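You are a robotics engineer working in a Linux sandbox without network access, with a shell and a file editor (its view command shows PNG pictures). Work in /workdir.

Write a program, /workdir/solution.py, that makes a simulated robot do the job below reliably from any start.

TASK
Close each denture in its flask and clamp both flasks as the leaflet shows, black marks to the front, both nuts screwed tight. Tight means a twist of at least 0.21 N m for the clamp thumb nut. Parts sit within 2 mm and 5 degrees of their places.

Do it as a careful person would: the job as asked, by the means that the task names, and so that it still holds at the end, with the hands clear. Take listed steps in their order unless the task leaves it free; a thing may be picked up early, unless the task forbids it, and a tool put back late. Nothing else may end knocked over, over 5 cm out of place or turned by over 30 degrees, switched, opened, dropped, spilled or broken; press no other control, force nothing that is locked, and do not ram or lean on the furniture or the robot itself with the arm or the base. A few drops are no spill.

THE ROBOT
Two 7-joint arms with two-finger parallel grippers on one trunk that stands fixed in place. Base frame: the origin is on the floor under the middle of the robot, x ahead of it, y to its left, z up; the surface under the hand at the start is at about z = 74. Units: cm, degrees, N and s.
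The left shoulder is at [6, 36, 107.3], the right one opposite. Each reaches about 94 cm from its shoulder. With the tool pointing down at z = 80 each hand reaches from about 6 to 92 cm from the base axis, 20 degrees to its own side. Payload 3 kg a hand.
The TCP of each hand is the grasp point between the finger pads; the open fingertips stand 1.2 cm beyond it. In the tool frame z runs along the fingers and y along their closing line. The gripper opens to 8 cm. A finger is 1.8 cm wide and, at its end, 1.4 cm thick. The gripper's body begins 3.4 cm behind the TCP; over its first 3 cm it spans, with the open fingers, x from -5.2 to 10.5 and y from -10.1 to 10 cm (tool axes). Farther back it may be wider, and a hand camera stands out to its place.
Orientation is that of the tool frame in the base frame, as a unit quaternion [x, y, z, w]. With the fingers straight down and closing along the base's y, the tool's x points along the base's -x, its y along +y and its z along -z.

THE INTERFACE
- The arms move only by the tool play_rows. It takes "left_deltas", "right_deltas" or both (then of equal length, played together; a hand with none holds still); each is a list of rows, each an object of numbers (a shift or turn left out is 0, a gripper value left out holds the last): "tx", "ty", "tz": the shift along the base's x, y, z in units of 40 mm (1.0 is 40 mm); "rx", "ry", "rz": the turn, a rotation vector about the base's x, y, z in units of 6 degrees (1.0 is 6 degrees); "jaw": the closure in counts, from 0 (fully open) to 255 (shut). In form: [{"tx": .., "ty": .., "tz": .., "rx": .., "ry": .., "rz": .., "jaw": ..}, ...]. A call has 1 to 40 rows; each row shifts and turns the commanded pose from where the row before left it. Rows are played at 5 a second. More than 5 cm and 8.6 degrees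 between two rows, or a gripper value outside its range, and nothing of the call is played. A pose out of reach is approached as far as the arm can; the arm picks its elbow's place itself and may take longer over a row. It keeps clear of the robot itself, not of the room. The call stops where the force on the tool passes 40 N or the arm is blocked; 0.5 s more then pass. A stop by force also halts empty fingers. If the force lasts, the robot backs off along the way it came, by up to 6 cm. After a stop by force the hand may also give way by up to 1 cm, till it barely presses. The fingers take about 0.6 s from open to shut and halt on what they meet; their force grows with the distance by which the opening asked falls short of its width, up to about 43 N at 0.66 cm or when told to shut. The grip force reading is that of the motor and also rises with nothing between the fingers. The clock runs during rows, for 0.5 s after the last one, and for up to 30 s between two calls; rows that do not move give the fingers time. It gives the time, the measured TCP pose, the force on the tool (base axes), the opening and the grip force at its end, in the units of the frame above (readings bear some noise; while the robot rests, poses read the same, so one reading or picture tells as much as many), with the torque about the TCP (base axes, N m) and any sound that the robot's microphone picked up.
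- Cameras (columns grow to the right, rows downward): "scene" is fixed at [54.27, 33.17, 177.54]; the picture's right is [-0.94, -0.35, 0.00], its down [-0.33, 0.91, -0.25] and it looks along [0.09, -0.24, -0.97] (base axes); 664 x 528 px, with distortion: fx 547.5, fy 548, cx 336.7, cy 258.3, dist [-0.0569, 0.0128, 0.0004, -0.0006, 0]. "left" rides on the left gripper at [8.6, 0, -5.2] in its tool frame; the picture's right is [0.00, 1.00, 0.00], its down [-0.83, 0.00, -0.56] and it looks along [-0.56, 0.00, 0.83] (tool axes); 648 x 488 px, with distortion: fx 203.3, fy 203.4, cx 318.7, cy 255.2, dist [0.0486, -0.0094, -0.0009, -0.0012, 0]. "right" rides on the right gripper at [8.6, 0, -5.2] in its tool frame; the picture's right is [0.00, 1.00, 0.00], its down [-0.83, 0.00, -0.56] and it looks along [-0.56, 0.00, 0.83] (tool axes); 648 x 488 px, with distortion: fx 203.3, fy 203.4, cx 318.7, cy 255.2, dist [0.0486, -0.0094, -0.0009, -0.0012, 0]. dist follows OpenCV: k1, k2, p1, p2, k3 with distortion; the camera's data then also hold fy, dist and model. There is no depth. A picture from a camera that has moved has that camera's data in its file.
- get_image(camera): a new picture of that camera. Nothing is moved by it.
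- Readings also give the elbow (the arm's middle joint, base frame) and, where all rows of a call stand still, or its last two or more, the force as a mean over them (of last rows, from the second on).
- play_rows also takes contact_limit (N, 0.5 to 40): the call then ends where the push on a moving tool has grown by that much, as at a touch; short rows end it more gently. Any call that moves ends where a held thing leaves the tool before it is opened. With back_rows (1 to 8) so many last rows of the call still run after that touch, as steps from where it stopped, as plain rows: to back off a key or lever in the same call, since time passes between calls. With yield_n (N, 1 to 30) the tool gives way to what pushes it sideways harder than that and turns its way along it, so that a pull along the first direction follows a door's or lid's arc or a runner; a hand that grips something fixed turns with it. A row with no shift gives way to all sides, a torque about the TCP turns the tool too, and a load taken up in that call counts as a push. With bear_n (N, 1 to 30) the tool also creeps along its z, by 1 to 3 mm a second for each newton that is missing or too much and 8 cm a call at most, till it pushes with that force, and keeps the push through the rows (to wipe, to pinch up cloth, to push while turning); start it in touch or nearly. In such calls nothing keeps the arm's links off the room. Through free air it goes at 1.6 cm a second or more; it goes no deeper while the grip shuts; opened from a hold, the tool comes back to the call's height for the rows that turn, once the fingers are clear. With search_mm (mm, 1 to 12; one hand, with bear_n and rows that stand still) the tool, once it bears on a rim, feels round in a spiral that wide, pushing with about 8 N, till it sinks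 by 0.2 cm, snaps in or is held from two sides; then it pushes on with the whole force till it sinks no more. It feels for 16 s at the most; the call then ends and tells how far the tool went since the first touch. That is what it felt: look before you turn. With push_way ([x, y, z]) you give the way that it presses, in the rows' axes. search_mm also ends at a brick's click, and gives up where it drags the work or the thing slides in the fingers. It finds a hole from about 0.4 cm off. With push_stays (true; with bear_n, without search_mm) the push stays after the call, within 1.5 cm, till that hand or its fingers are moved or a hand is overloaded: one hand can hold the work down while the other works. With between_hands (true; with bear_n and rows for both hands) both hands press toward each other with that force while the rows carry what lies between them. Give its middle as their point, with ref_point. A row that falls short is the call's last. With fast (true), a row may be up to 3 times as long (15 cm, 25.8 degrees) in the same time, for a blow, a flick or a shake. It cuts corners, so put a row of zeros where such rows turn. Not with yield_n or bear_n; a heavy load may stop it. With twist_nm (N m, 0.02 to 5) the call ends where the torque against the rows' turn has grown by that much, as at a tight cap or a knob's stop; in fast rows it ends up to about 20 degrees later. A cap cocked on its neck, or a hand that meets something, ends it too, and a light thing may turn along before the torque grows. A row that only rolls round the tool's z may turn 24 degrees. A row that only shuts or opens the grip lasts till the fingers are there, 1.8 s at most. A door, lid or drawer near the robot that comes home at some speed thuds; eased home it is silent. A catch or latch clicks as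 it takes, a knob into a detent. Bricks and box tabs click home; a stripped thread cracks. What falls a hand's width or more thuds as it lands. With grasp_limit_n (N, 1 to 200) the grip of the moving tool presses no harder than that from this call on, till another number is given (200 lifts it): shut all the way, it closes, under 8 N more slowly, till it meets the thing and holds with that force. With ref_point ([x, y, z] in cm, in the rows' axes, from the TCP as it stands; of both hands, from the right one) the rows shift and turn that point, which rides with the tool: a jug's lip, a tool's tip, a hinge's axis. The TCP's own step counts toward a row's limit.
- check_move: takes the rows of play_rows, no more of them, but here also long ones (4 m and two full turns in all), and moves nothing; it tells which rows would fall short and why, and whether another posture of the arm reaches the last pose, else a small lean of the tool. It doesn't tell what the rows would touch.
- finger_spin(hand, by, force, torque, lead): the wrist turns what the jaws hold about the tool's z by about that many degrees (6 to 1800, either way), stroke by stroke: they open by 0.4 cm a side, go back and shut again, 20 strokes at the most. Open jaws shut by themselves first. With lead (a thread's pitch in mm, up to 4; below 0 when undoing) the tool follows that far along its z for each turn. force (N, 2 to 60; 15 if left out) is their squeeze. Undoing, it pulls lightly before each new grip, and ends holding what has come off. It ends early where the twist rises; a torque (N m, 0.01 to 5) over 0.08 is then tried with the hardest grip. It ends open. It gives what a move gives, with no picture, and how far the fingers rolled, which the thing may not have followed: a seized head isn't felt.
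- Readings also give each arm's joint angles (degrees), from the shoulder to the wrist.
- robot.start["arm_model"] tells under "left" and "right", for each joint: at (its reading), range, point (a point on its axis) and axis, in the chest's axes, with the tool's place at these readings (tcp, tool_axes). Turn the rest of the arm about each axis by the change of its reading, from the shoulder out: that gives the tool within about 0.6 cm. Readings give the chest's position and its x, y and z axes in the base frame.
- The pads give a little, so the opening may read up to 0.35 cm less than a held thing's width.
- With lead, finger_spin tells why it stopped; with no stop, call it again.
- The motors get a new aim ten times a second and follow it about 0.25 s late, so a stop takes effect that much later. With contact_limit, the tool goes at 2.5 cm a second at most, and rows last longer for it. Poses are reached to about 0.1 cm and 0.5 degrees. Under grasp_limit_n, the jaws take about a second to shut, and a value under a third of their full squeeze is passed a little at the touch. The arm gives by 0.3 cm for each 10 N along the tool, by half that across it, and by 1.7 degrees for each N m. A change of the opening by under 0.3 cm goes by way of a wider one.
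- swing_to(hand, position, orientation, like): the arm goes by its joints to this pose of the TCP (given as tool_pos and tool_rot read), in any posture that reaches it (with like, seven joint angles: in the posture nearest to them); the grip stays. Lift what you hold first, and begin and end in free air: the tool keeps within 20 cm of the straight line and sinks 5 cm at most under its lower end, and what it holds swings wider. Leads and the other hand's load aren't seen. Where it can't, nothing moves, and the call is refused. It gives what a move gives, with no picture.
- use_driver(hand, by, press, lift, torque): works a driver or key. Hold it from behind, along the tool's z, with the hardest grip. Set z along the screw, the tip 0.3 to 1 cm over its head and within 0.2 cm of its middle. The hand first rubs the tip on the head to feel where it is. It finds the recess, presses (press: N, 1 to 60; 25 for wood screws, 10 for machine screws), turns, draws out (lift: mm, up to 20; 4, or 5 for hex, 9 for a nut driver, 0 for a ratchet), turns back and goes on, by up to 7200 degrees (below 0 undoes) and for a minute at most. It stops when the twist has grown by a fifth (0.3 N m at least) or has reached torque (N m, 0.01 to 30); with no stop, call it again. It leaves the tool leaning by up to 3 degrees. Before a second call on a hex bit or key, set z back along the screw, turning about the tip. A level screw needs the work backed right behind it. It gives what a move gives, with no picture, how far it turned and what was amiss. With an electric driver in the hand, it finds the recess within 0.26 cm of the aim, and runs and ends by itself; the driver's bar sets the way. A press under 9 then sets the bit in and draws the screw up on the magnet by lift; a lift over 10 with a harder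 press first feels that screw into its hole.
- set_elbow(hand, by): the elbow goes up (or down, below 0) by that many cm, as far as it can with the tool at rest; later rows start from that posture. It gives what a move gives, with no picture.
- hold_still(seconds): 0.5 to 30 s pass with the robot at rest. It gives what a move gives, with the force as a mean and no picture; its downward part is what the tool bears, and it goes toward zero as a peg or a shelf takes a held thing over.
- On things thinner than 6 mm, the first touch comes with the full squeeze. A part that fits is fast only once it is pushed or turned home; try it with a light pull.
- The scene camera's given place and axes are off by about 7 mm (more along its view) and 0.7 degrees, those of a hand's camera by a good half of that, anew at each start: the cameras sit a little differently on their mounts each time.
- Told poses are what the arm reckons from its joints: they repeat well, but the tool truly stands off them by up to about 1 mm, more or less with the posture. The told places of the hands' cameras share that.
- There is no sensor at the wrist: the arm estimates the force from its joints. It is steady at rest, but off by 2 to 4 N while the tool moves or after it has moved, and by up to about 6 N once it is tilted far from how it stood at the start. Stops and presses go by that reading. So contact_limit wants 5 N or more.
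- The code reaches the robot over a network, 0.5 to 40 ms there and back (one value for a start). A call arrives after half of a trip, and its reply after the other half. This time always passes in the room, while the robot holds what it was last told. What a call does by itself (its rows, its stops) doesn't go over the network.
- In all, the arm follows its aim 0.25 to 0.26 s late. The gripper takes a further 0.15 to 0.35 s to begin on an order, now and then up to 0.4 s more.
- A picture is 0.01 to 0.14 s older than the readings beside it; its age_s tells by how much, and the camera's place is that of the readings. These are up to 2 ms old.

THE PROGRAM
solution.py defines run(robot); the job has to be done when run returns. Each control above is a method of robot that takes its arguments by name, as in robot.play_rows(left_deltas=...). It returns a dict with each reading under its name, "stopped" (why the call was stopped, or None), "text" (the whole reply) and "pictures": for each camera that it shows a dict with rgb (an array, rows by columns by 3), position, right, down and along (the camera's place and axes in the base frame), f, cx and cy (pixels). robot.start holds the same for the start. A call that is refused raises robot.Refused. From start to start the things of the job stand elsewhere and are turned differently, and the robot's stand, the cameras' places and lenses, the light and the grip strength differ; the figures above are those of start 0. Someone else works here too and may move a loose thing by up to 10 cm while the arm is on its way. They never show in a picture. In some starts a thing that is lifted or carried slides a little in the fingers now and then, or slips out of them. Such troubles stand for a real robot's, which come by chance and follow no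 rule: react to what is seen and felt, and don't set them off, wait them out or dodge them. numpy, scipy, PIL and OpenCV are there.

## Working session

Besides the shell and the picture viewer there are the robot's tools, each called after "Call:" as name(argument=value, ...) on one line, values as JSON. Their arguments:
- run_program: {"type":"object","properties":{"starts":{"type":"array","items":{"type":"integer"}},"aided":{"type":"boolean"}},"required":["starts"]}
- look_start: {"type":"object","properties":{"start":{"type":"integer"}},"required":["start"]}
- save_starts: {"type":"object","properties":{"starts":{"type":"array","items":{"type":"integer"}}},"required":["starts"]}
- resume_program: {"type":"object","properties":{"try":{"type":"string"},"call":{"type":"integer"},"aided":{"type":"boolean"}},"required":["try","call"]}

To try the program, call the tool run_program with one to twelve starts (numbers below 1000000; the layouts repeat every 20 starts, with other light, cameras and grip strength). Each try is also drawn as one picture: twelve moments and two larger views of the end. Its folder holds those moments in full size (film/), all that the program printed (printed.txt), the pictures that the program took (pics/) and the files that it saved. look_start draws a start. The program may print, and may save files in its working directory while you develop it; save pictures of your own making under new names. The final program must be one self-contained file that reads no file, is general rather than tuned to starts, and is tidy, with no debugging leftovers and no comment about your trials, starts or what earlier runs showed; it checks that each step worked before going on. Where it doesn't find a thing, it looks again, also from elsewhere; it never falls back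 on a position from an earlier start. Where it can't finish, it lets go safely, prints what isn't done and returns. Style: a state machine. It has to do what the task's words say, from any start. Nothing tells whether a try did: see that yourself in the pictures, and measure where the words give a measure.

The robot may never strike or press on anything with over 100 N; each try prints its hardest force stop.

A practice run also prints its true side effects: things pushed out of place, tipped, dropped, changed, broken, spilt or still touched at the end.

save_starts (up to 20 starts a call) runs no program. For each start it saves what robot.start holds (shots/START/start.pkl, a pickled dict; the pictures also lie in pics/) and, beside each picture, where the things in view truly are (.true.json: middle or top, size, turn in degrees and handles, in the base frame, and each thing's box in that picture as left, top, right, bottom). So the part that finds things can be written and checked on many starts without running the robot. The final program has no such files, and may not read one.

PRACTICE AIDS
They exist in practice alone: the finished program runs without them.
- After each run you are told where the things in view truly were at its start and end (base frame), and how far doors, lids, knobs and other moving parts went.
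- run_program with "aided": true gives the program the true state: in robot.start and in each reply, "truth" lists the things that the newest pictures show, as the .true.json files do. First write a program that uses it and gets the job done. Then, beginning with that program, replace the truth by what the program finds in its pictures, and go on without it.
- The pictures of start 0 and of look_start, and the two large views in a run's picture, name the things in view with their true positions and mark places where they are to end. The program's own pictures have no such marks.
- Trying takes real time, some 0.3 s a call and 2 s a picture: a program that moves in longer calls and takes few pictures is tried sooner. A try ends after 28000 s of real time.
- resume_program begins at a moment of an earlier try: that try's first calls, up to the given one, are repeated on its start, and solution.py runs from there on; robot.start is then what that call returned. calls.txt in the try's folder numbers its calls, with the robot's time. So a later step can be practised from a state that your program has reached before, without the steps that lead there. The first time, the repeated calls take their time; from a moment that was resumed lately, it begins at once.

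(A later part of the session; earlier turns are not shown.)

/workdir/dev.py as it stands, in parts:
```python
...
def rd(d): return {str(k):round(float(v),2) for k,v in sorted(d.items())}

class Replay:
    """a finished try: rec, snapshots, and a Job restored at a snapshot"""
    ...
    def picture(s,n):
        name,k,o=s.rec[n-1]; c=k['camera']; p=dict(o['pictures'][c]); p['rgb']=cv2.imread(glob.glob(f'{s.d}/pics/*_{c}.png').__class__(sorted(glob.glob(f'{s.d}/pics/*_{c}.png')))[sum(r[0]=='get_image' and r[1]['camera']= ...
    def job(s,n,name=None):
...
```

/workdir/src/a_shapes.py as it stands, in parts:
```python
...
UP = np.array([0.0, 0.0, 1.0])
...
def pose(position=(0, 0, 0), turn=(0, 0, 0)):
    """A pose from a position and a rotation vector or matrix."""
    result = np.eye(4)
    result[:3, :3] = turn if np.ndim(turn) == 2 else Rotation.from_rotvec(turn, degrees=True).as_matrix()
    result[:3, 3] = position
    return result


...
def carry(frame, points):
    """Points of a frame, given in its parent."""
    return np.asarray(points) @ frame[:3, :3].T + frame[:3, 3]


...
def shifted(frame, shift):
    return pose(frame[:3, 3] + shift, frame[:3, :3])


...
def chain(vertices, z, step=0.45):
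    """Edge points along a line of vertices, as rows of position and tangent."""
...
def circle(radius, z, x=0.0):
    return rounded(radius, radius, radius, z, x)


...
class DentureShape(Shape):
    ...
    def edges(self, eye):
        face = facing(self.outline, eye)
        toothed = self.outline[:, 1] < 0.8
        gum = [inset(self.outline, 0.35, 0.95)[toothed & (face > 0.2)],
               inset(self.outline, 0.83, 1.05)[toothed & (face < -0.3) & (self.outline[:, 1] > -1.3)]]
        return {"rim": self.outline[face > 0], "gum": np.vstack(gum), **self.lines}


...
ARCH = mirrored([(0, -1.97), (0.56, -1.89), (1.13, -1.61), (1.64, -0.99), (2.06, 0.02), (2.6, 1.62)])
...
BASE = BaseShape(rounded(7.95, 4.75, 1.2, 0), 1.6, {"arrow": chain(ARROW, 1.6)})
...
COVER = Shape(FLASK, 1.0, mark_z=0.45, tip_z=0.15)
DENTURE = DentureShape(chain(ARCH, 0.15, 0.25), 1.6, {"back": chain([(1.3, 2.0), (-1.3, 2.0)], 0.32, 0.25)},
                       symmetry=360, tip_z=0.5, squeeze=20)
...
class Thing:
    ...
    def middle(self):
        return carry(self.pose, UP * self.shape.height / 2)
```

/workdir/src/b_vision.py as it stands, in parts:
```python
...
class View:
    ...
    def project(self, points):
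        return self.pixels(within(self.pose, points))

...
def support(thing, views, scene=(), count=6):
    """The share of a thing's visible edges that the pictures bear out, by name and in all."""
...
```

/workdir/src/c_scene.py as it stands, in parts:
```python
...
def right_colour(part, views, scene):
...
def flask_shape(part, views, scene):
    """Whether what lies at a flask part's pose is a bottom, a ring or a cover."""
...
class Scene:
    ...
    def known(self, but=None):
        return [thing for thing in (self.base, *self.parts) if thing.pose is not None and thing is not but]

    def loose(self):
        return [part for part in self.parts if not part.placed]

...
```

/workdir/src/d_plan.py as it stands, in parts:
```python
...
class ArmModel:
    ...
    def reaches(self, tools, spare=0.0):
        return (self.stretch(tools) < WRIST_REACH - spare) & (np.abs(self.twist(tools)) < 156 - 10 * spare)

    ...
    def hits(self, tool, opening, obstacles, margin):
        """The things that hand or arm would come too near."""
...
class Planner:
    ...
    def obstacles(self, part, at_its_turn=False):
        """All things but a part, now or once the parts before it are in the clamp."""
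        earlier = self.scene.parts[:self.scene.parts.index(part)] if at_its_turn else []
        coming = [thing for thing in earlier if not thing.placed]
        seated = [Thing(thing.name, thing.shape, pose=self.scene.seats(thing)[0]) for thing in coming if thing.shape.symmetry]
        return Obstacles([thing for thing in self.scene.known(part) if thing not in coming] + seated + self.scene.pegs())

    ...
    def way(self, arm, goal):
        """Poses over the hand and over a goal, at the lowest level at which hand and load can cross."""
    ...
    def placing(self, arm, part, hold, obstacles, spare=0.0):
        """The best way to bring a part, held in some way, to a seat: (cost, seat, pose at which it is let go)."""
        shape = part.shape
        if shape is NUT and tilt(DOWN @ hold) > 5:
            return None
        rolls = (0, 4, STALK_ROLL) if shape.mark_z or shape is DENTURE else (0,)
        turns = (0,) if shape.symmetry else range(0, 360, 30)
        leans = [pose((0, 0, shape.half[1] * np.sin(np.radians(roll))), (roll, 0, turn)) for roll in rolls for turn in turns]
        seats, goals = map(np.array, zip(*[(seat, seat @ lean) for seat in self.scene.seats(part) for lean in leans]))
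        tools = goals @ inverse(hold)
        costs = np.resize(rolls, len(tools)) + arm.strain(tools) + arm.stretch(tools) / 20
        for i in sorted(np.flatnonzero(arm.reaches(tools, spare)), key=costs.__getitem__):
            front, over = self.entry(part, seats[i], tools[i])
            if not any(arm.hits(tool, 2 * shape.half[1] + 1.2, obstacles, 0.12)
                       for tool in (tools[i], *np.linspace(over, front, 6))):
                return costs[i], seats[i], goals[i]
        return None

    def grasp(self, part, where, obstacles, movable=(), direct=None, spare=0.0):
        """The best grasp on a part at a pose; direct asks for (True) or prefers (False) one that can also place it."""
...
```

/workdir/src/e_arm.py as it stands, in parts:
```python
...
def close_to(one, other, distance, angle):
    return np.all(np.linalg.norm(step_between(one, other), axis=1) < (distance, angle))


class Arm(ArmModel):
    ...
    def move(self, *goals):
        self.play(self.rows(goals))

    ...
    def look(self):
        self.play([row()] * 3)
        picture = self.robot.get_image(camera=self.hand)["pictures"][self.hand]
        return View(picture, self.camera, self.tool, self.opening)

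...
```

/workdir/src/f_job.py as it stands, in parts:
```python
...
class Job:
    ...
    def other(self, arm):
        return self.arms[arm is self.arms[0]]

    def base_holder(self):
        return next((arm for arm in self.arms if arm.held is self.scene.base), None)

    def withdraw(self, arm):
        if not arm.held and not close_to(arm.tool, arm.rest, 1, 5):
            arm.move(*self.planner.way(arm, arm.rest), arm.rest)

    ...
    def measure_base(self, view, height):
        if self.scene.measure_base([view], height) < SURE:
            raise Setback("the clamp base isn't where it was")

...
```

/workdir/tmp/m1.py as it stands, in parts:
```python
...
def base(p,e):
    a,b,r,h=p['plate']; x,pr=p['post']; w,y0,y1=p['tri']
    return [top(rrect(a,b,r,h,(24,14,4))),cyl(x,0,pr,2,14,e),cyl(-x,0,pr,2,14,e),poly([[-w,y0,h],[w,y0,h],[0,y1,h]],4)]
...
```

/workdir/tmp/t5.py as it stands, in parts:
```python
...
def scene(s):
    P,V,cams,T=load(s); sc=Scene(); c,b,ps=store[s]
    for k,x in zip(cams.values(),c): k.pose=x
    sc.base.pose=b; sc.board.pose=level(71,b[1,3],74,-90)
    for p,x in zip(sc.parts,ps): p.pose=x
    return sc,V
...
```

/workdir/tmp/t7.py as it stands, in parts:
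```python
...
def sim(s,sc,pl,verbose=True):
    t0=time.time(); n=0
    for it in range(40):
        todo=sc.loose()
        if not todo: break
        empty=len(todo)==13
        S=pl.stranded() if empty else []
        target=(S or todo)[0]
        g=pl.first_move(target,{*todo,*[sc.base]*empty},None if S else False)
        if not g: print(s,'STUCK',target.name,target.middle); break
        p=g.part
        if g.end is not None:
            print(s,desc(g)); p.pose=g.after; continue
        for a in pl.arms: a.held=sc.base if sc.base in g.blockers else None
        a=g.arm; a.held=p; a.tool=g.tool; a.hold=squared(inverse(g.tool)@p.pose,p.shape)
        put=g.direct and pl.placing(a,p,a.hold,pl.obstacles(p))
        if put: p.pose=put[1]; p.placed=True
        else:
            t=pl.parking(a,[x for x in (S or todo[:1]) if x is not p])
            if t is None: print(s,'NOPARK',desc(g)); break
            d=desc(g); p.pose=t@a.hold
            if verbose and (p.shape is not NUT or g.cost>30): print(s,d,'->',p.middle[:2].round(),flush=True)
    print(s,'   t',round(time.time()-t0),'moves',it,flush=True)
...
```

```bash
cd /workdir && cat > tmp/a.py <<'E'
from tmp.ed import ed
ed('d','(0, 0.45, 0.9)','(0, -0.45, -0.9)','shift > 0.5 and','shift < -0.5 and','min(shift / 2,','min(-shift / 2,',
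'''            if not any(arm.hits(tool, 2 * shape.half[1] + 1.2, obstacles, 0.12)
                       for tool in (tools[i], *np.linspace(over, front, 6))):''','''            if not any(arm.hits(tool, 2 * shape.half[1] + 1.2, obstacles, 0.12)
                       for tool in (shifted(tools[i], 0.2 * UP), *np.linspace(over, front, 6))):''',
'''                    best = plan
        return best

    @static''','''                    best = plan; plan.after = where  # DEV
        return best

    @static''')
E
./py tmp/a.py; (timeout 560 ./py tmp/t7.py 20 30 v > tmp/o1 2>&1 &  timeout 560 ./py tmp/t7.py 30 40 v > tmp/o2 2>&1; wait); cat tmp/o1 tmp/o2
```

```text
20 brass cover[84  8] 66+1 PULL[-2.6  4.6] rp[ 0 50] [-3.2  0.7] 
20 brass ring[85 33] 22+1  rp[0 0] [0.4 0. ]  -> [82. 34.]
20 brass cover[83 13] 26+1  rp[  0 -12] [-1.6 -0. ]  -> [74. 18.]
20    t 18 moves 17
21 silver cover[88 -6] 64-1 PULL[-8.  -2.1] rp[ 0 44] [-3.5 -0.9] 
21 silver cover[83 -9] 24-1  rp[  0 -12] [-0.4  0. ]  -> [80. -9.]
21 yellow spring[90 21] 36+1  rp[ 0 45] [0. 0.]  -> [76. 25.]
21 yellow spring[55 20] 23+1  rp[  0 -12] [0. 0.]  -> [60. 19.]
21    t 12 moves 19
22 yellow spring[85 -1] 108-1  rp[ 0 30] [0. 0.] ['clamp base'] -> [ 76. -19.]
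22 brass cover[87 22] 27+1  rp[  0 -12] [2.8 0. ]  -> [78. 27.]
22    t 4 moves 15
23 blue press bar[86 13] 124+1  rp[-4  0] [-5.8  1.2] ['clamp base'] -> [64. 32.]
23 brass bottom[63 -7] 20+1  rp[0 0] [0.4 0. ]  -> [62. -6.]
23 yellow spring[83 -3] 39-1  rp[ 0 45] [0.3 0.3]  -> [ 78. -10.]
23    t 18 moves 18
24 brass cover[86 13] 108+1  rp[ 0 30] [-0.4  0. ] ['clamp base'] -> [82. 37.]
24 pink denture[74 36] 31+1  rp[9 0] [-0.1  0. ]  -> [70. 39.]
24 silver ring[ 65 -19] 20-1  rp[0 0] [-0.4  0. ]  -> [ 64. -17.]
24 black nut[83 -4] 33-1  rp[ 0 38] [0. 0.]  -> [80. -7.]
24    t 14 moves 18
25 brass cover[83 34] 20+1  rp[0 0] [0.4 0. ]  -> [82. 39.]
25 silver bottom[ 83 -24] 32-1  rp[-9  0] [-1.6  0. ]  -> [ 82. -21.]
25 yellow spring[89 20] 35+1  rp[ 0 45] [0. 0.]  -> [76. 25.]
25 black nut[82  0] 39-1  rp[ 0 45] [0.2 0.9]  -> [76. -7.]
25    t 14 moves 18
26 silver ring[65  2] 10-1  rp[-9  0] [ 0.4 -0. ]  -> [ 74. -12.]
26 silver bottom[ 55 -26] 20+1  rp[0 0] [ 0.4 -0. ]  -> [62. 18.]
26 black nut[84 -5] 33-1  rp[ 0 45] [0. 0.]  -> [ 76. -12.]
26    t 20 moves 17
27 silver cover[86  8] 151+1 PULL[-3.3  0. ] rp[12  0] [-5.8 -2.8] ['clamp base']
27 NOPARK silver cover[84  9] 105+1  rp[  0 -12] [-0.4  0. ] ['clamp base']
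27    t 5 moves 1
28 brass cover[87  3] 165+1 PULL[-8.   2.1] rp[ 0 50] [-3.6  0.9] ['clamp base']
28 brass cover[83  6] 104+1  rp[  0 -12] [-0.4  0. ] ['clamp base'] -> [82. 27.]
28 black nut[83 -8] 104-1  rp[  0 -12] [0. 0.] ['clamp base'] -> [ 82. -17.]
28 pink denture[74 26] 31+1  rp[9 0] [-0.1  0. ]  -> [72. 25.]
28 silver ring[ 57 -33] 24-1  rp[-4  0] [0.4 0. ]  -> [ 60. -31.]
28 yellow spring[77 14] 20+1  rp[0 0] [0. 0.]  -> [68. 13.]
28    t 12 moves 19
29 yellow spring[81 -2] 105-1  rp[  0 -12] [0. 0.] ['clamp base'] -> [62. -2.]
29 yellow spring[83  6] 105+1  rp[  0 -12] [0. 0.] ['clamp base'] -> [64.  4.]
29 brass ring[90 31] 28+1  rp[  0 -12] [-2.8  0. ]  -> [82. 34.]
29 silver bottom[ 65 -13] 20-1  rp[0 0] [-0.4  0. ]  -> [ 64. -14.]
29    t 22 moves 18
30 yellow spring[ 84 -11] 11-1  rp[ 0 22] [0. 0.]  -> [ 70. -13.]
30 yellow spring[90 -8] 115-1  rp[ 0 45] [0. 0.] ['clamp base'] -> [ 66. -11.]
30    t 7 moves 15
31 brass bottom[83 -1] 123-1  rp[ 9 30] [-2.8  0. ] ['clamp base'] -> [ 74. -12.]
31 silver bottom[ 55 -16] 22+1  rp[0 0] [0.4 0. ]  -> [ 60. -12.]
31 silver cover[86 13] 35+1  rp[ -4 -12] [ 2.8 -0. ]  -> [74. 22.]
31    t 16 moves 18
32 brass bottom[86 -5] 154-1 PULL[-8.  -2.1] rp[-12   0] [-4.2  3.4] ['clamp base']
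32 brass bottom[81 -8] 102-1  rp[  0 -12] [-0.4  0. ] ['clamp base'] -> [60. -8.]
32 pink denture[74 21] 34+1  rp[-9 12] [-0.1  0. ]  -> [76. 24.]
32 yellow spring[82 20] 21+1  rp[0 0] [0. 0.]  -> [70. 10.]
32    t 20 moves 18
33 yellow spring[84  0] 108+1  rp[ 0 30] [0. 0.] ['clamp base'] -> [66. 21.]
33 silver bottom[63 12] 33+1  rp[  9 -12] [1.6 0. ]  -> [60. 27.]
33 silver ring[ 58 -22] 20-1  rp[0 0] [-0.4  0. ]  -> [ 60. -19.]
33 blue press bar[54  7] 28-1  rp[4 0] [0.4 0. ]  -> [60.  5.]
33 yellow spring[94 34] 37+1  rp[ 0 45] [-0.4 -0.1]  -> [82. 37.]
33    t 16 moves 20
34 yellow spring[88  3] 113+1  rp[ 0 45] [0. 0.] ['clamp base'] -> [68. 21.]
34 silver bottom[61 12] 29-1  rp[-9  0] [-0.4  0. ]  -> [60. 13.]
34 silver cover[87 14] 39+1  rp[ 0 45] [ 1.6 -0. ]  -> [74. 27.]
34 blue press bar[54 -1] 70-1  rp[0 0] [-0.4  0. ]  -> [60.  1.]
34    t 15 moves 19
35 yellow spring[88 17] 8+1  rp[ 0 38] [0. 0.]  -> [82. 32.]
35 pink denture[74 30] 20+1  rp[0 0] [0.1 0. ]  -> [74. 32.]
35 blue press bar[62  4] 29+1  rp[ 0 22] [5.8 0. ]  -> [60. -0.]
35    t 17 moves 17
36 brass ring[84  8] 120+1  rp[9 0] [0.4 0.7] ['clamp base'] -> [62. 14.]
36 pink denture[75 30] 20+1  rp[0 0] [0.1 0. ]  -> [76. 32.]
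36 yellow spring[89 24] 26+1  rp[ 0 22] [0. 0.]  -> [82. 32.]
36 black nut[83 -6] 33-1  rp[ 0 38] [0. 0.]  -> [ 78. -12.]
36    t 20 moves 18
37 brass bottom[84  3] 124-1  rp[ 4 45] [ 2.8 -0. ] ['clamp base'] -> [ 60. -19.]
37 yellow spring[89 11] 109+1  rp[ 0 30] [0. 0.] ['clamp base'] -> [68. 27.]
37 pink denture[76 24] 20+1  rp[0 0] [ 0.1 -0. ]  -> [76. 25.]
37 blue press bar[55 12] 28+1  rp[  0 -12] [4.4 0. ]  -> [60. 13.]
37 yellow spring[68 27] 20+1  rp[0 0] [0. 0.]  -> [62. 19.]
37    t 16 moves 19
38 silver cover[ 56 -28] 43-1 PULL[-1.6  2.9] rp[0 0] [2.2 3. ] 
38 yellow spring[84 -2] 107-1  rp[ 0 22] [0. 0.] ['clamp base'] -> [ 76. -14.]
38 silver bottom[54  4] 20-1  rp[0 0] [-0.4  0. ]  -> [60.  4.]
38 yellow spring[86 18] 24+1  rp[  0 -12] [0. 0.]  -> [76. 20.]
38    t 23 moves 19
39 silver ring[ 83 -28] 25-1  rp[4 0] [0.4 0. ]  -> [ 72. -18.]
39 blue press bar[62  6] 24+1  rp[0 0] [ 5.8 -0. ]  -> [60.  8.]
39 yellow spring[89 16] 38+1  rp[ 0 45] [0. 0.]  -> [76. 18.]
39    t 19 moves 17
```

```bash
cd /workdir && cat > tmp/a.py <<'E'
from tmp.ed import ed
ed('d','CLUTTER_Z = 78.3','CLUTTER_Z = 77.6','BOARD.half[0] + 2.5','BOARD.half[0] + 3',
('        tried, fallback = set(), None','    def stranded'),'''        tried, fallbacks = set(), []
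        for _, where, tool in free:
            key = (where if shape.symmetry else where[:, 3]).tobytes()
            if key not in tried:
                tried.add(key)
                if self.grasp(part, where, later, direct=True, spare=0.5):
                    return tool
                if len(fallbacks) < 30 and (plan := self.grasp(part, where, later, self.scene.loose(), spare=0.3)):
                    fallbacks.append((plan.cost, tool))
        return min(fallbacks, key=lambda fallback: fallback[0], default=(0, None))[1]

''')
E
./py tmp/a.py; (timeout 560 ./py tmp/t7.py 27 28 v > tmp/o1 2>&1 &  timeout 560 ./py tmp/t7.py 38 39 v > tmp/o2 2>&1; wait); cat tmp/o1 tmp/o2;  EXTRA="MOST_SETBACKS=3; MOST_MOVES=6" ./build
```

```text
27 silver cover[86  8] 151+1 PULL[-3.3  0. ] rp[12  0] [-5.8 -2.8] ['clamp base']
27 NOPARK silver cover[84  9] 105+1  rp[  0 -12] [-0.4  0. ] ['clamp base']
27    t 4 moves 1
38 yellow spring[84 -2] 107-1  rp[ 0 22] [0. 0.] ['clamp base'] -> [ 76. -14.]
38 silver bottom[54  4] 20-1  rp[0 0] [-0.4  0. ]  -> [60.  4.]
38 yellow spring[86 18] 24+1  rp[  0 -12] [0. 0.]  -> [76. 20.]
38    t 19 moves 18
1568 solution.py
```

Call:
run_program(starts=[2], aided=true)

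```text
start 2: the program ran to its end; ended at 325 s after 244 calls; force stops 0; side effects: none; picture: runs/025_start2/film.png
truly, at the start (base frame, cm): brass flask bottom middle [59.9, 15.4, 76.1], turned 70.0 degrees; pink denture middle [73.5, 26.0, 75.6], turned -90.0 degrees; brass flask ring middle [58.8, 25.7, 76.2], turned 12.0 degrees; brass flask cover middle [86.7, 21.7, 75.5], turned 166.0 degrees; silver flask bottom middle [56.4, -14.8, 76.1], turned -110.0 degrees; red denture middle [74.0, -29.8, 75.6], turned 158.0 degrees; silver flask ring middle [57.7, -30.8, 76.2], turned 82.0 degrees; silver flask cover middle [67.1, -18.7, 75.6], turned 108.0 degrees; blue press bar middle [59.3, 0.2, 75.3], turned 146.0 degrees; yellow clamp spring middle [78.8, -12.5, 75.9], turned -109.0 degrees; yellow clamp spring middle [85.0, -1.3, 75.9], turned -157.0 degrees; clamp thumb nut middle [82.0, -16.5, 75.6], turned -90.0 degrees; clamp thumb nut middle [82.8, -24.8, 75.6], turned 126.0 degrees; flask clamp base middle [74.0, -1.5, 83.0], turned -90.0 degrees; grey parts board middle [71.0, -1.5, 75.0], turned -90.0 degrees
truly, at the end (base frame, cm): brass flask bottom middle [74.0, -1.2, 77.8], turned -90.0 degrees; pink denture middle [74.0, 26.8, 75.6], turned -90.0 degrees; brass flask ring middle [58.8, 25.7, 76.2], turned 12.0 degrees; brass flask cover middle [86.7, 21.7, 75.5], turned 167.0 degrees; silver flask bottom middle [56.4, -14.8, 76.1], turned -110.0 degrees; red denture middle [74.0, -29.8, 75.6], turned 158.0 degrees; silver flask ring middle [57.7, -30.8, 76.2], turned 82.0 degrees; silver flask cover middle [67.1, -18.7, 75.6], turned 108.0 degrees; blue press bar middle [59.3, 0.2, 75.3], turned 146.0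 degrees; yellow clamp spring middle [78.8, -12.5, 75.9], turned -109.0 degrees; yellow clamp spring middle [76.0, -20.9, 75.9], turned -172.0 degrees; clamp thumb nut middle [82.0, -16.5, 75.6], turned -90.0 degrees; clamp thumb nut middle [82.8, -24.8, 75.6], turned 126.0 degrees; teal t-shirt middle [68.6, -55.0, 78.5], its own corners (two of the hem, then the upper outer ends) [[73.0, -41.4, 74.6], [70.4, -55.0, 74.5], [60.9, -46.4, 74.7], [76.5, -48.0, 74.5]], the middle of its top edge [67.7, -69.0, 75.3], 13% lying open; folded teal t-shirt middle [75.2, 50.2, 76.9], turned -89.0 degrees; folded teal t-shirt middle [75.7, 50.7, 74.9], turned -91.0 degrees
Not done: not in the clamp are pink denture, brass flask ring, brass flask cover, silver flask bottom, red denture, silver flask ring, silver flask cover, blue press bar, yellow spring, yellow spring, black nut, black nut
Not done: the nuts aren't both tight.
```

```bash
cd /workdir && ./lg | tail -n +18
```

```text
 123 CHECK brass bottom [ 0.06 0. 0.08 0.7 0.11 -0.22] s0.91 ERR [-0.01 0.01 -0.02] yaw -0.3 tilt 0.7/0
 124 CHOOSE pink denture [73.6 26.1 75.6] c11 left yrp[-90. -0. -0.] [-0.1 0. 1.7] o5.5 [] direct f0.0 -> approach
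 135 hold [ 0.02 -0.03 1.57] pitch 0.1 w3.88 s0.93 ERR [0.02 0.26 0.04] yaw 0.2 tilt 0.3/0
 135 park cpu28
 138 lower touch=True above=1.10 F=[-1.0, -1.1, 1.4]
 143 CHOOSE pink denture [74. 26.8 75.6] c11 left yrp[-91. -0. 0.] [-0.1 0. 1.7] o5.5 [] direct f0.0 -> approach
 154 hold [-0. -0.02 1.67] pitch 0.6 w3.84 s0.92 ERR [-0.06 0.24 0.07] yaw -0.4 tilt 0.2/0
 154 park cpu29
 157 lower touch=True above=1.05 F=[2.0, 0.4, 2.9]
 162 CHOOSE pink denture [74. 26.9 75.6] c11 left yrp[-90. -0. 0.] [-0.1 0. 1.7] o5.5 [] direct f0.0 -> approach
 173 hold [ 0. -0.02 1.63] pitch 0.5 w3.88 s0.92 ERR [0.01 0.2 0.08] yaw 0.0 tilt 0.6/0
 173 park cpu29
 176 lower touch=True above=1.06 F=[-0.9, -0.7, 1.9]
 181 CHOOSE pink denture [74. 26.9 75.6] c11 left yrp[-90. -0. 0.] [-0.1 -0. 1.7] o5.5 [] direct f0.0 -> approach
 191 hold [ 0.09 -0.04 1.59] pitch 0.5 w3.88 s0.94 ERR [-0.03 0.25 0.12] yaw -0.0 tilt 0.6/0
 191 park cpu29
 194 lower touch=True above=1.07 F=[0.9, 0.9, 1.1]
 199 CHOOSE pink denture [74. 26.9 75.6] c11 left yrp[-91. -0. 0.] [-0.1 0. 1.7] o5.5 [] direct f0.0 -> approach
 215 hold [ 0.04 -0.03 1.62] pitch 0.8 w3.84 s0.93 ERR [-0.03 0.22 0.05] yaw 0.5 tilt 0.5/0
 215 park cpu30
 218 lower touch=True above=1.11 F=[-0.3, 0.4, 0.1]
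 223 CHOOSE pink denture [74.1 26.9 75.6] c11 left yrp[-91. -0. 0.] [-0.1 -0. 1.7] o5.5 [] direct f0.0 -> approach
 234 hold [ 0.06 -0.02 1.56] pitch 0.7 w3.88 s0.95 ERR [0.01 0.33 0.07] yaw -0.8 tilt 0.5/0
 234 park cpu30
 237 lower touch=True above=1.11 F=[0.1, 1.7, 2.7]
 242 CHOOSE pink denture [74. 26.9 75.6] c11 left yrp[-90. -0. 0.] [-0.1 0. 1.7] o5.5 [] direct f0.0 -> approach
 242 finish cpu31
 244 end cpu31
```

```bash
cd /workdir && cat > tmp/a.py <<'E'
from tmp.ed import ed
ed('d','''            if not any(arm.hits(tool, 2 * shape.half[1] + 1.2, obstacles, 0.12)
                       for tool in (shifted(tools[i], 0.2 * UP), ''','''            if not any(arm.hits(tool, 2 * shape.half[1] + 1.2, obstacles, 0.05 + spare / 2) - stack
                       for tool in (tools[i], ''','''        for i in sorted(np.flatnonzero(arm.reaches(tools, spare))''','''        stack = {thing for thing in obstacles.things
                 if thing.shape.mark_z and np.linalg.norm((thing.pose - self.scene.base.pose)[:2, 3]) < 1}
        for i in sorted(np.flatnonzero(arm.reaches(tools, spare))''')
ed('a','chain(ARCH, 0.15,','chain(ARCH, 0.19,','0.35, 0.95)','0.33, 0.98)')
E
./py tmp/a.py; cat > tmp/a.py <<'E'
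from tmp.t7 import *
sc,pl=mk(27)
print([(p.name[-6:],p.middle[:2].round().tolist()) for p in sc.parts])
r=Replay('025_*')
for n in (135,154,173,191):
    j=r.job(n,'place'); a=j.plan.arm; print(j.planner.placing(a,a.held,a.hold,j.planner.obstacles(a.held))[0])
sim(22,*mk(22))
E
./py tmp/a.py;  EXTRA="MOST_SETBACKS=3; MOST_MOVES=4" ./build
```

```text
[('bottom', [59.0, 17.0]), ('enture', [74.0, 31.0]), ('k ring', [59.0, 33.0]), (' cover', [71.0, 19.0]), ('bottom', [72.0, -11.0]), ('enture', [74.0, -24.0]), ('k ring', [66.0, -27.0]), (' cover', [86.0, 8.0]), ('ss bar', [62.0, 4.0]), ('spring', [55.0, 6.0]), ('spring', [85.0, 32.0]), ('ck nut', [82.0, -12.0]), ('ck nut', [82.0, -18.0])]
10.425372609956053
10.420098624632244
10.420380605175136
10.424786400697444
22 yellow spring[85 -1] 108-1  rp[ 0 30] [0. 0.] ['clamp base'] -> [ 76. -19.]
22 brass cover[87 22] 27+1  rp[  0 -12] [2.8 0. ]  -> [82. 29.]
22    t 5 moves 15
1570 solution.py
```

```bash
cd /workdir && cat > tmp/a.py <<'E'
from tmp.ed import ed
ed('f',('    def withdraw','    def travel'),'''    def withdraw(self, arm):
        """Take a hand out of the other's way: to its rest, or with a part in it, over its own end of the board."""
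        goal = arm.rest
        if arm.held:
            goal = pose(self.scene.board.pose[:3, 3] + (-3, 30 * arm.side, 10), arm.tool[:3, :3])
        if arm.held is not self.scene.base and not close_to(arm.tool, goal, 1, 5):
            arm.move(*self.planner.way(arm, goal), goal)

''','''        self.measure_base(arm.look(), BASE.height)
        return self.choose''','''        self.measure_base(arm.look(), BASE.height)
        return self.park if self.other(arm).held else self.choose''',
'''        if tool is None:
            return self.finish''','''        if tool is None:
            return self.return_base if self.base_holder() else self.finish''')
E
./py tmp/a.py; sed -i "s/^            if t is None: print(s,'NOPARK'/            if t is None:\n                for x in pl.arms: x.held=x.held if x is a else None\n                t=pl.parking(a,[x for x in (S or todo[:1]) if x is not p]); print(s,'base back first')\n&/" tmp/t7.py; ./py tmp/t7.py 27 28 v; EXTRA="MOST_SETBACKS=3; MOST_MOVES=4" ./build
```

```text
27 silver cover[86  8] 151+1 PULL[-3.3  0. ] rp[12  0] [-5.8 -2.8] ['clamp base']
27 base back first
27 silver cover[84  9] 105+1  rp[  0 -12] [-0.4  0. ] ['clamp base'] -> [ 60. -16.]
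27 brass cover[71 19] 20+1  rp[0 0] [0.4 0. ]  -> [70. 20.]
27 silver bottom[ 72 -11] 31-1  rp[ 0 30] [2.8 0. ]  -> [ 70. -12.]
27 blue press bar[62  4] 29+1  rp[ 0 22] [5.8 0. ]  -> [60. -2.]
27 yellow spring[55  6] 23+1  rp[  0 -12] [0. 0.]  -> [60.  6.]
27    t 26 moves 20
1574 solution.py
```

Call:
run_program(starts=[2,0], aided=true)

```text
start 2: the program ran to its end; ended at 427 s after 304 calls; force stops 0; side effects: none; picture: runs/026_start2/film.png
truly, at the start (base frame, cm): brass flask bottom middle [59.9, 15.4, 76.1], turned 70.0 degrees; pink denture middle [73.5, 26.0, 75.6], turned -90.0 degrees; brass flask ring middle [58.8, 25.7, 76.2], turned 12.0 degrees; brass flask cover middle [86.7, 21.7, 75.5], turned 166.0 degrees; silver flask bottom middle [56.4, -14.8, 76.1], turned -110.0 degrees; red denture middle [74.0, -29.8, 75.6], turned 158.0 degrees; silver flask ring middle [57.7, -30.8, 76.2], turned 82.0 degrees; silver flask cover middle [67.1, -18.7, 75.6], turned 108.0 degrees; blue press bar middle [59.3, 0.2, 75.3], turned 146.0 degrees; yellow clamp spring middle [78.8, -12.5, 75.9], turned -109.0 degrees; yellow clamp spring middle [85.0, -1.3, 75.9], turned -157.0 degrees; clamp thumb nut middle [82.0, -16.5, 75.6], turned -90.0 degrees; clamp thumb nut middle [82.8, -24.8, 75.6], turned 126.0 degrees; flask clamp base middle [74.0, -1.5, 83.0], turned -90.0 degrees; grey parts board middle [71.0, -1.5, 75.0], turned -90.0 degrees
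truly, at the end (base frame, cm): brass flask bottom middle [74.0, -1.3, 77.8], turned -90.0 degrees; pink denture middle [64.1, 11.4, 75.6], turned -91.0 degrees; brass flask ring middle [58.8, 25.7, 76.2], turned 12.0 degrees; brass flask cover middle [86.7, 21.7, 75.5], turned 167.0 degrees; silver flask bottom middle [56.4, -14.8, 76.1], turned -110.0 degrees; red denture middle [74.0, -29.8, 75.6], turned 158.0 degrees; silver flask ring middle [57.7, -30.8, 76.2], turned 82.0 degrees; silver flask cover middle [67.1, -18.7, 75.6], turned 108.0 degrees; blue press bar middle [59.3, 0.2, 75.3], turned 146.0 degrees; yellow clamp spring middle [78.8, -12.5, 75.9], turned -109.0 degrees; yellow clamp spring middle [76.1, -21.1, 75.9], turned -171.0 degrees; clamp thumb nut middle [82.0, -16.5, 75.6], turned -90.0 degrees; clamp thumb nut middle [82.8, -24.8, 75.6], turned 126.0 degrees; teal t-shirt middle [68.6, -55.0, 78.5], its own corners (two of the hem, then the upper outer ends) [[73.0, -41.4, 74.6], [70.4, -55.0, 74.5], [60.9, -46.4, 74.7], [76.5, -48.0, 74.5]], the middle of its top edge [67.7, -69.0, 75.3], 13% lying open; folded teal t-shirt middle [75.2, 50.2, 76.9], turned -89.0 degrees; folded teal t-shirt middle [75.7, 50.7, 74.9], turned -91.0 degrees
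Not done: not in the clamp are pink denture, brass flask ring, brass flask cover, silver flask bottom, red denture, silver flask ring, silver flask cover, blue press bar, yellow spring, yellow spring, black nut, black nut
Not done: the nuts aren't both tight.

start 0: the program ran to its end; ended at 395 s after 205 calls; force stops 0; side effects: none; picture: runs/026_start0/film.png
truly, at the start (base frame, cm): brass flask bottom middle [58.7, 28.4, 76.1], turned 161.0 degrees; pink denture middle [73.5, 31.0, 75.6], turned -90.0 degrees; brass flask ring middle [85.4, 32.7, 76.2], turned -175.0 degrees; brass flask cover middle [84.2, 8.5, 75.6], turned -108.0 degrees; silver flask bottom middle [60.5, -10.8, 76.1], turned -93.0 degrees; red denture middle [72.2, -24.7, 75.6], turned -136.0 degrees; silver flask ring middle [56.4, -26.4, 76.2], turned -62.0 degrees; silver flask cover middle [69.8, -10.7, 75.6], turned 100.0 degrees; blue press bar middle [60.1, 5.0, 75.3], turned -37.0 degrees; yellow clamp spring middle [53.2, 19.0, 75.1], turned 129.0 degrees; yellow clamp spring middle [74.3, 25.6, 75.9], turned -111.0 degrees; clamp thumb nut middle [81.9, -13.5, 75.6], turned -172.0 degrees; clamp thumb nut middle [82.0, -18.5, 75.6], turned -90.0 degrees; grey parts board middle [71.0, 3.5, 75.0], turned -90.0 degrees; flask clamp base middle [74.0, 3.5, 83.0], turned -90.0 degrees; teal t-shirt middle [68.6, -50.0, 78.5], its own corners (two of the hem, then the upper outer ends) [[73.0, -36.4, 74.6], [70.4, -50.0, 74.5], [60.9, -41.4, 74.7], [76.5, -43.0, 74.5]], the middle of its top edge [67.7, -64.0, 75.3], 13% lying open
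truly, at the end (base frame, cm): brass flask bottom middle [58.7, 28.4, 76.1], turned 161.0 degrees; pink denture middle [73.5, 31.0, 75.6], turned -90.0 degrees; brass flask ring middle [85.4, 32.7, 76.2], turned -175.0 degrees; brass flask cover middle [84.2, 8.5, 75.6], turned -108.0 degrees; silver flask bottom middle [60.5, -10.8, 76.1], turned -93.0 degrees; red denture middle [72.2, -24.7, 75.6], turned -136.0 degrees; silver flask ring middle [56.4, -26.4, 76.2], turned -62.0 degrees; silver flask cover middle [69.8, -10.7, 75.6], turned 100.0 degrees; blue press bar middle [60.1, 5.0, 75.3], turned -37.0 degrees; yellow clamp spring middle [53.2, 19.0, 75.1], turned 129.0 degrees; yellow clamp spring middle [74.3, 25.6, 75.9], turned -111.0 degrees; clamp thumb nut middle [81.9, -13.5, 75.6], turned -172.0 degrees; clamp thumb nut middle [82.0, -18.5, 75.6], turned -90.0 degrees; teal t-shirt middle [68.6, -50.0, 78.5], its own corners (two of the hem, then the upper outer ends) [[73.0, -36.4, 74.6], [70.4, -50.0, 74.5], [60.9, -41.4, 74.7], [76.5, -43.0, 74.5]], the middle of its top edge [67.7, -64.0, 75.3], 13% lying open; folded teal t-shirt middle [75.2, 55.2, 76.9], turned -89.0 degrees; folded teal t-shirt middle [75.7, 55.7, 74.9], turned -91.0 degrees
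Setback: the brass flask cover isn't where it was
Setback: the brass flask cover isn't where it was
Setback: the brass flask cover isn't where it was
Setback: the brass flask cover isn't where it was
Not done: not in the clamp are brass flask bottom, pink denture, brass flask ring, brass flask cover, silver flask bottom, red denture, silver flask ring, silver flask cover, blue press bar, yellow spring, yellow spring, black nut, black nut
Not done: the nuts aren't both tight.
```

```bash
cd /workdir && ./lg '*_start2' | tail -n +18; ./lg '*_start0' | head -20
```

```text
 113 CHECK brass bottom [ 0.05 0. 0.11 0.68 0.26 -0.06] s0.90 ERR [-0.08 -0.08 0.01] yaw -0.0 tilt 0.7/0
 114 CHOOSE pink denture [73.6 26. 75.6] c11 left yrp[-90. 0. -0.] [-0.1 0. 1.7] o5.5 [] direct f0.0 -> approach
 125 hold [ 0.06 -0.03 1.57] pitch 0.2 w3.88 s0.90 ERR [0.03 0.2 0.07] yaw -0.3 tilt 0.4/0
 129 hold [ 0.12 -0.01 1.51] pitch 0.5 w3.88 s0.91 ERR [0.01 0.28 0.17] yaw -0.1 tilt 6.8/7
 129 base s0.83 ERR [-0.06 -0.02 0.05] yaw -0.1 tilt 0.0/0
 136 lower touch=True above=1.10 F=[0.2, -1.1, 1.8]
 141 hold [0.16 0. 1.48] pitch 0.5 w3.88 s0.92 ERR [-0.05 0.3 0.19] yaw 0.0 tilt 7.1/7
 141 base s0.79 ERR [-0.07 -0.02 0.05] yaw 0.0 tilt 0.0/0
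 145 lower touch=True above=1.17 F=[1.9, 1.1, 2.4]
 150 hold [ 0.25 -0.01 1.42] pitch 0.8 w3.88 s0.91 ERR [-0.05 0.44 0.2 ] yaw 0.1 tilt 7.1/7
 150 base s0.75 ERR [-0.09 -0.03 0.05] yaw -0.0 tilt 0.0/0
 158 lower touch=True above=1.35 F=[2.0, -1.2, 1.1]
 160 park cpu24
 163 lower touch=True above=1.30 F=[-0.2, -0.8, 2.2]
 169 CHOOSE pink denture [64. 10.7 75.6] c10 right yrp[89. -0. 0.] [0.1 0. 1.7] o5.5 [] direct f0.0 -> approach
 180 hold [0.12 0.03 1.61] pitch 0.4 w3.88 s0.85 ERR [-0.12 -0.26 0.08] yaw -0.4 tilt 0.3/0
 184 hold [0.15 0.05 1.55] pitch 1.0 w3.88 s0.89 ERR [-0.17 -0.36 0.13] yaw -0.2 tilt 7.2/7
 184 base s0.73 ERR [-0.18 0. 0.05] yaw 0.2 tilt 0.0/0
 190 lower touch=True above=1.08 F=[0.5, 0.1, 1.2]
 195 hold [0.24 0.06 1.52] pitch 1.2 w3.88 s0.92 ERR [-0.12 -0.41 0.18] yaw 0.1 tilt 7.0/7
 195 base s0.73 ERR [-0.2 -0.02 0.05] yaw 0.2 tilt 0.0/0
 199 lower touch=True above=1.15 F=[1.9, 0.6, 0.5]
 204 hold [0.26 0.07 1.47] pitch 1.2 w3.88 s0.89 ERR [-0.12 -0.46 0.17] yaw 0.0 tilt 6.8/7
 204 base s0.77 ERR [-0.23 -0. 0.05] yaw 0.2 tilt 0.0/0
 209 lower touch=True above=1.28 F=[-1.3, 0.5, 0.8]
 211 park cpu24
 214 lower touch=True above=1.24 F=[-0.9, -0.3, 0.8]
 219 CHOOSE pink denture [63.9 11.6 75.6] c10 right yrp[89. 0. 0.] [ 0.1 -0. 1.7] o5.5 [] direct f0.0 -> approach
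 230 hold [0.1 0.04 1.56] pitch 0.1 w3.88 s0.76 ERR [-0.14 -0.27 0.07] yaw 0.4 tilt 0.2/0
 234 hold [0.16 0.06 1.49] pitch 0.7 w3.88 s0.87 ERR [-0.11 -0.26 0.14] yaw -0.0 tilt 7.2/7
 234 base s0.76 ERR [-0.19 0.01 0.05] yaw 0.2 tilt 0.0/0
 238 lower touch=True above=1.09 F=[-0.3, 0.8, 0.3]
 243 hold [0.23 0.08 1.45] pitch 1.2 w3.88 s0.97 ERR [-0.14 -0.4 0.15] yaw 0.4 tilt 7.2/7
 243 base s0.75 ERR [-0.18 -0.02 0.05] yaw 0.0 tilt 0.0/0
 247 lower touch=True above=1.12 F=[-1.3, 1.1, 0.6]
 252 hold [0.26 0.07 1.43] pitch 1.8 w3.88 s0.96 ERR [-0.19 -0.45 0.19] yaw -0.2 tilt 6.9/7
 252 base s0.76 ERR [-0.19 -0.02 0.05] yaw 0.2 tilt 0.0/0
 262 lower touch=True above=1.27 F=[-0.5, 0.7, 0.7]
 264 park cpu25
 267 lower touch=True above=1.21 F=[-1.6, -1.1, -0.7]
 272 CHOOSE pink denture [63.9 11.4 75.6] c10 right yrp[89. 0. 0.] [0.1 0. 1.7] o5.5 [] direct f0.0 -> approach
 282 hold [0.17 0.03 1.55] pitch 0.4 w3.88 s0.83 ERR [-0.1 -0.3 0.05] yaw 1.1 tilt 0.6/1
 286 hold [0.25 0.05 1.5 ] pitch 1.0 w3.88 s0.90 ERR [-0.12 -0.34 0.16] yaw 1.1 tilt 7.2/7
 286 base s0.77 ERR [-0.19 -0. 0.05] yaw 0.2 tilt 0.0/0
 292 lower touch=True above=1.12 F=[-0.7, 0.3, 1.1]
 294 park cpu26
 297 lower touch=True above=1.14 F=[-1.6, 0.9, 0.0]
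 302 CHOOSE pink denture [63.9 11.3 75.6] c10 right yrp[89. 0. 0.] [0.1 0. 1.7] o5.5 [] direct f0.0 -> approach
 302 finish cpu26
 304 end cpu26
 0 survey cpu1
 46 base s0.85 ERR [-0.02 -0.03 0.05] yaw -0.0 tilt 0.0/0
 48 CHOOSE brass cover [84.2 8.5 75.3] c66 left PULL[-2.6 4.6] yrp[120. -0. 50.] [-3.2 0.7 2.6] o0.0 [] f8.7 -> approach
 53 SETBACK the brass cover isn't where it was
 53 recover cpu24
 53 survey cpu24
 97 base s0.84 ERR [-0.02 -0.05 0.05] yaw 0.0 tilt 0.0/0
 99 CHOOSE brass cover [84.1 8.5 75.3] c66 left PULL[-2.6 4.6] yrp[120. -0. 50.] [-3.2 0.7 2.6] o0.0 [] f9.3 -> approach
 103 SETBACK the brass cover isn't where it was
 103 recover cpu42
 103 survey cpu42
 147 base s0.84 ERR [-0. -0.06 0.05] yaw -0.1 tilt 0.0/0
 149 CHOOSE brass cover [84.2 8.4 75.3] c66 left PULL[-2.6 4.6] yrp[120. 0. 50.] [-3.2 0.7 2.6] o0.0 [] f9.7 -> approach
 153 SETBACK the brass cover isn't where it was
 153 recover cpu61
 153 survey cpu61
 197 base s0.84 ERR [-0.01 -0.08 0.05] yaw -0.1 tilt 0.0/0
 199 CHOOSE brass cover [84.1 8.4 75.3] c66 left PULL[-2.6 4.6] yrp[120. 0. 50.] [-3.2 0.7 2.6] o0.0 [] f10.0 -> approach
 203 SETBACK the brass cover isn't where it was
 203 finish cpu82
```

```bash
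cd /workdir && cat > tmp/a.py <<'E'
from dev import *
r=Replay('026_start2'); ims=[]
for n in (125,129,180,184):
    j=r.job(n,'look'); v=j.view; p=j.plan.part; a=j.arm
    im=v.picture['rgb'][:,:,::-1].copy(); im=(255*(im/255.)**.6).astype(np.uint8); 
    e=cv2.Canny(v.free*255,50,100)>0; im[e]=(0,255,255)
    ims.append(cv2.resize(im[170:330,230:410][::-1,::-1],None,fx=2.5,fy=2.5,interpolation=cv2.INTER_CUBIC))
r=Replay('026_start0'); j=r.job(53,'look'); im=j.view.picture['rgb'][:,:,::-1].copy(); p=j.plan.part
for u in j.view.project(carry(p.pose,p.shape.rim[:,:3])): cv2.circle(im,tuple(u.astype(int)),1,(0,255,0),-1)
ims.append(cv2.resize(im[::-1,::-1],(450,400))); ims.append(ims[0]*0)
sc=j.scene.known(p); print(rd(support(p,[j.view],sc)),right_colour(p,[j.view],sc),flask_shape(p,[j.view],sc) is COVER)
cv2.imwrite('tmp/a.png',np.vstack([np.hstack(ims[:3]),np.hstack(ims[3:])]))
E
./py tmp/a.py
```

```text
{'all': 0.83, 'rim': 0.83} False True
```

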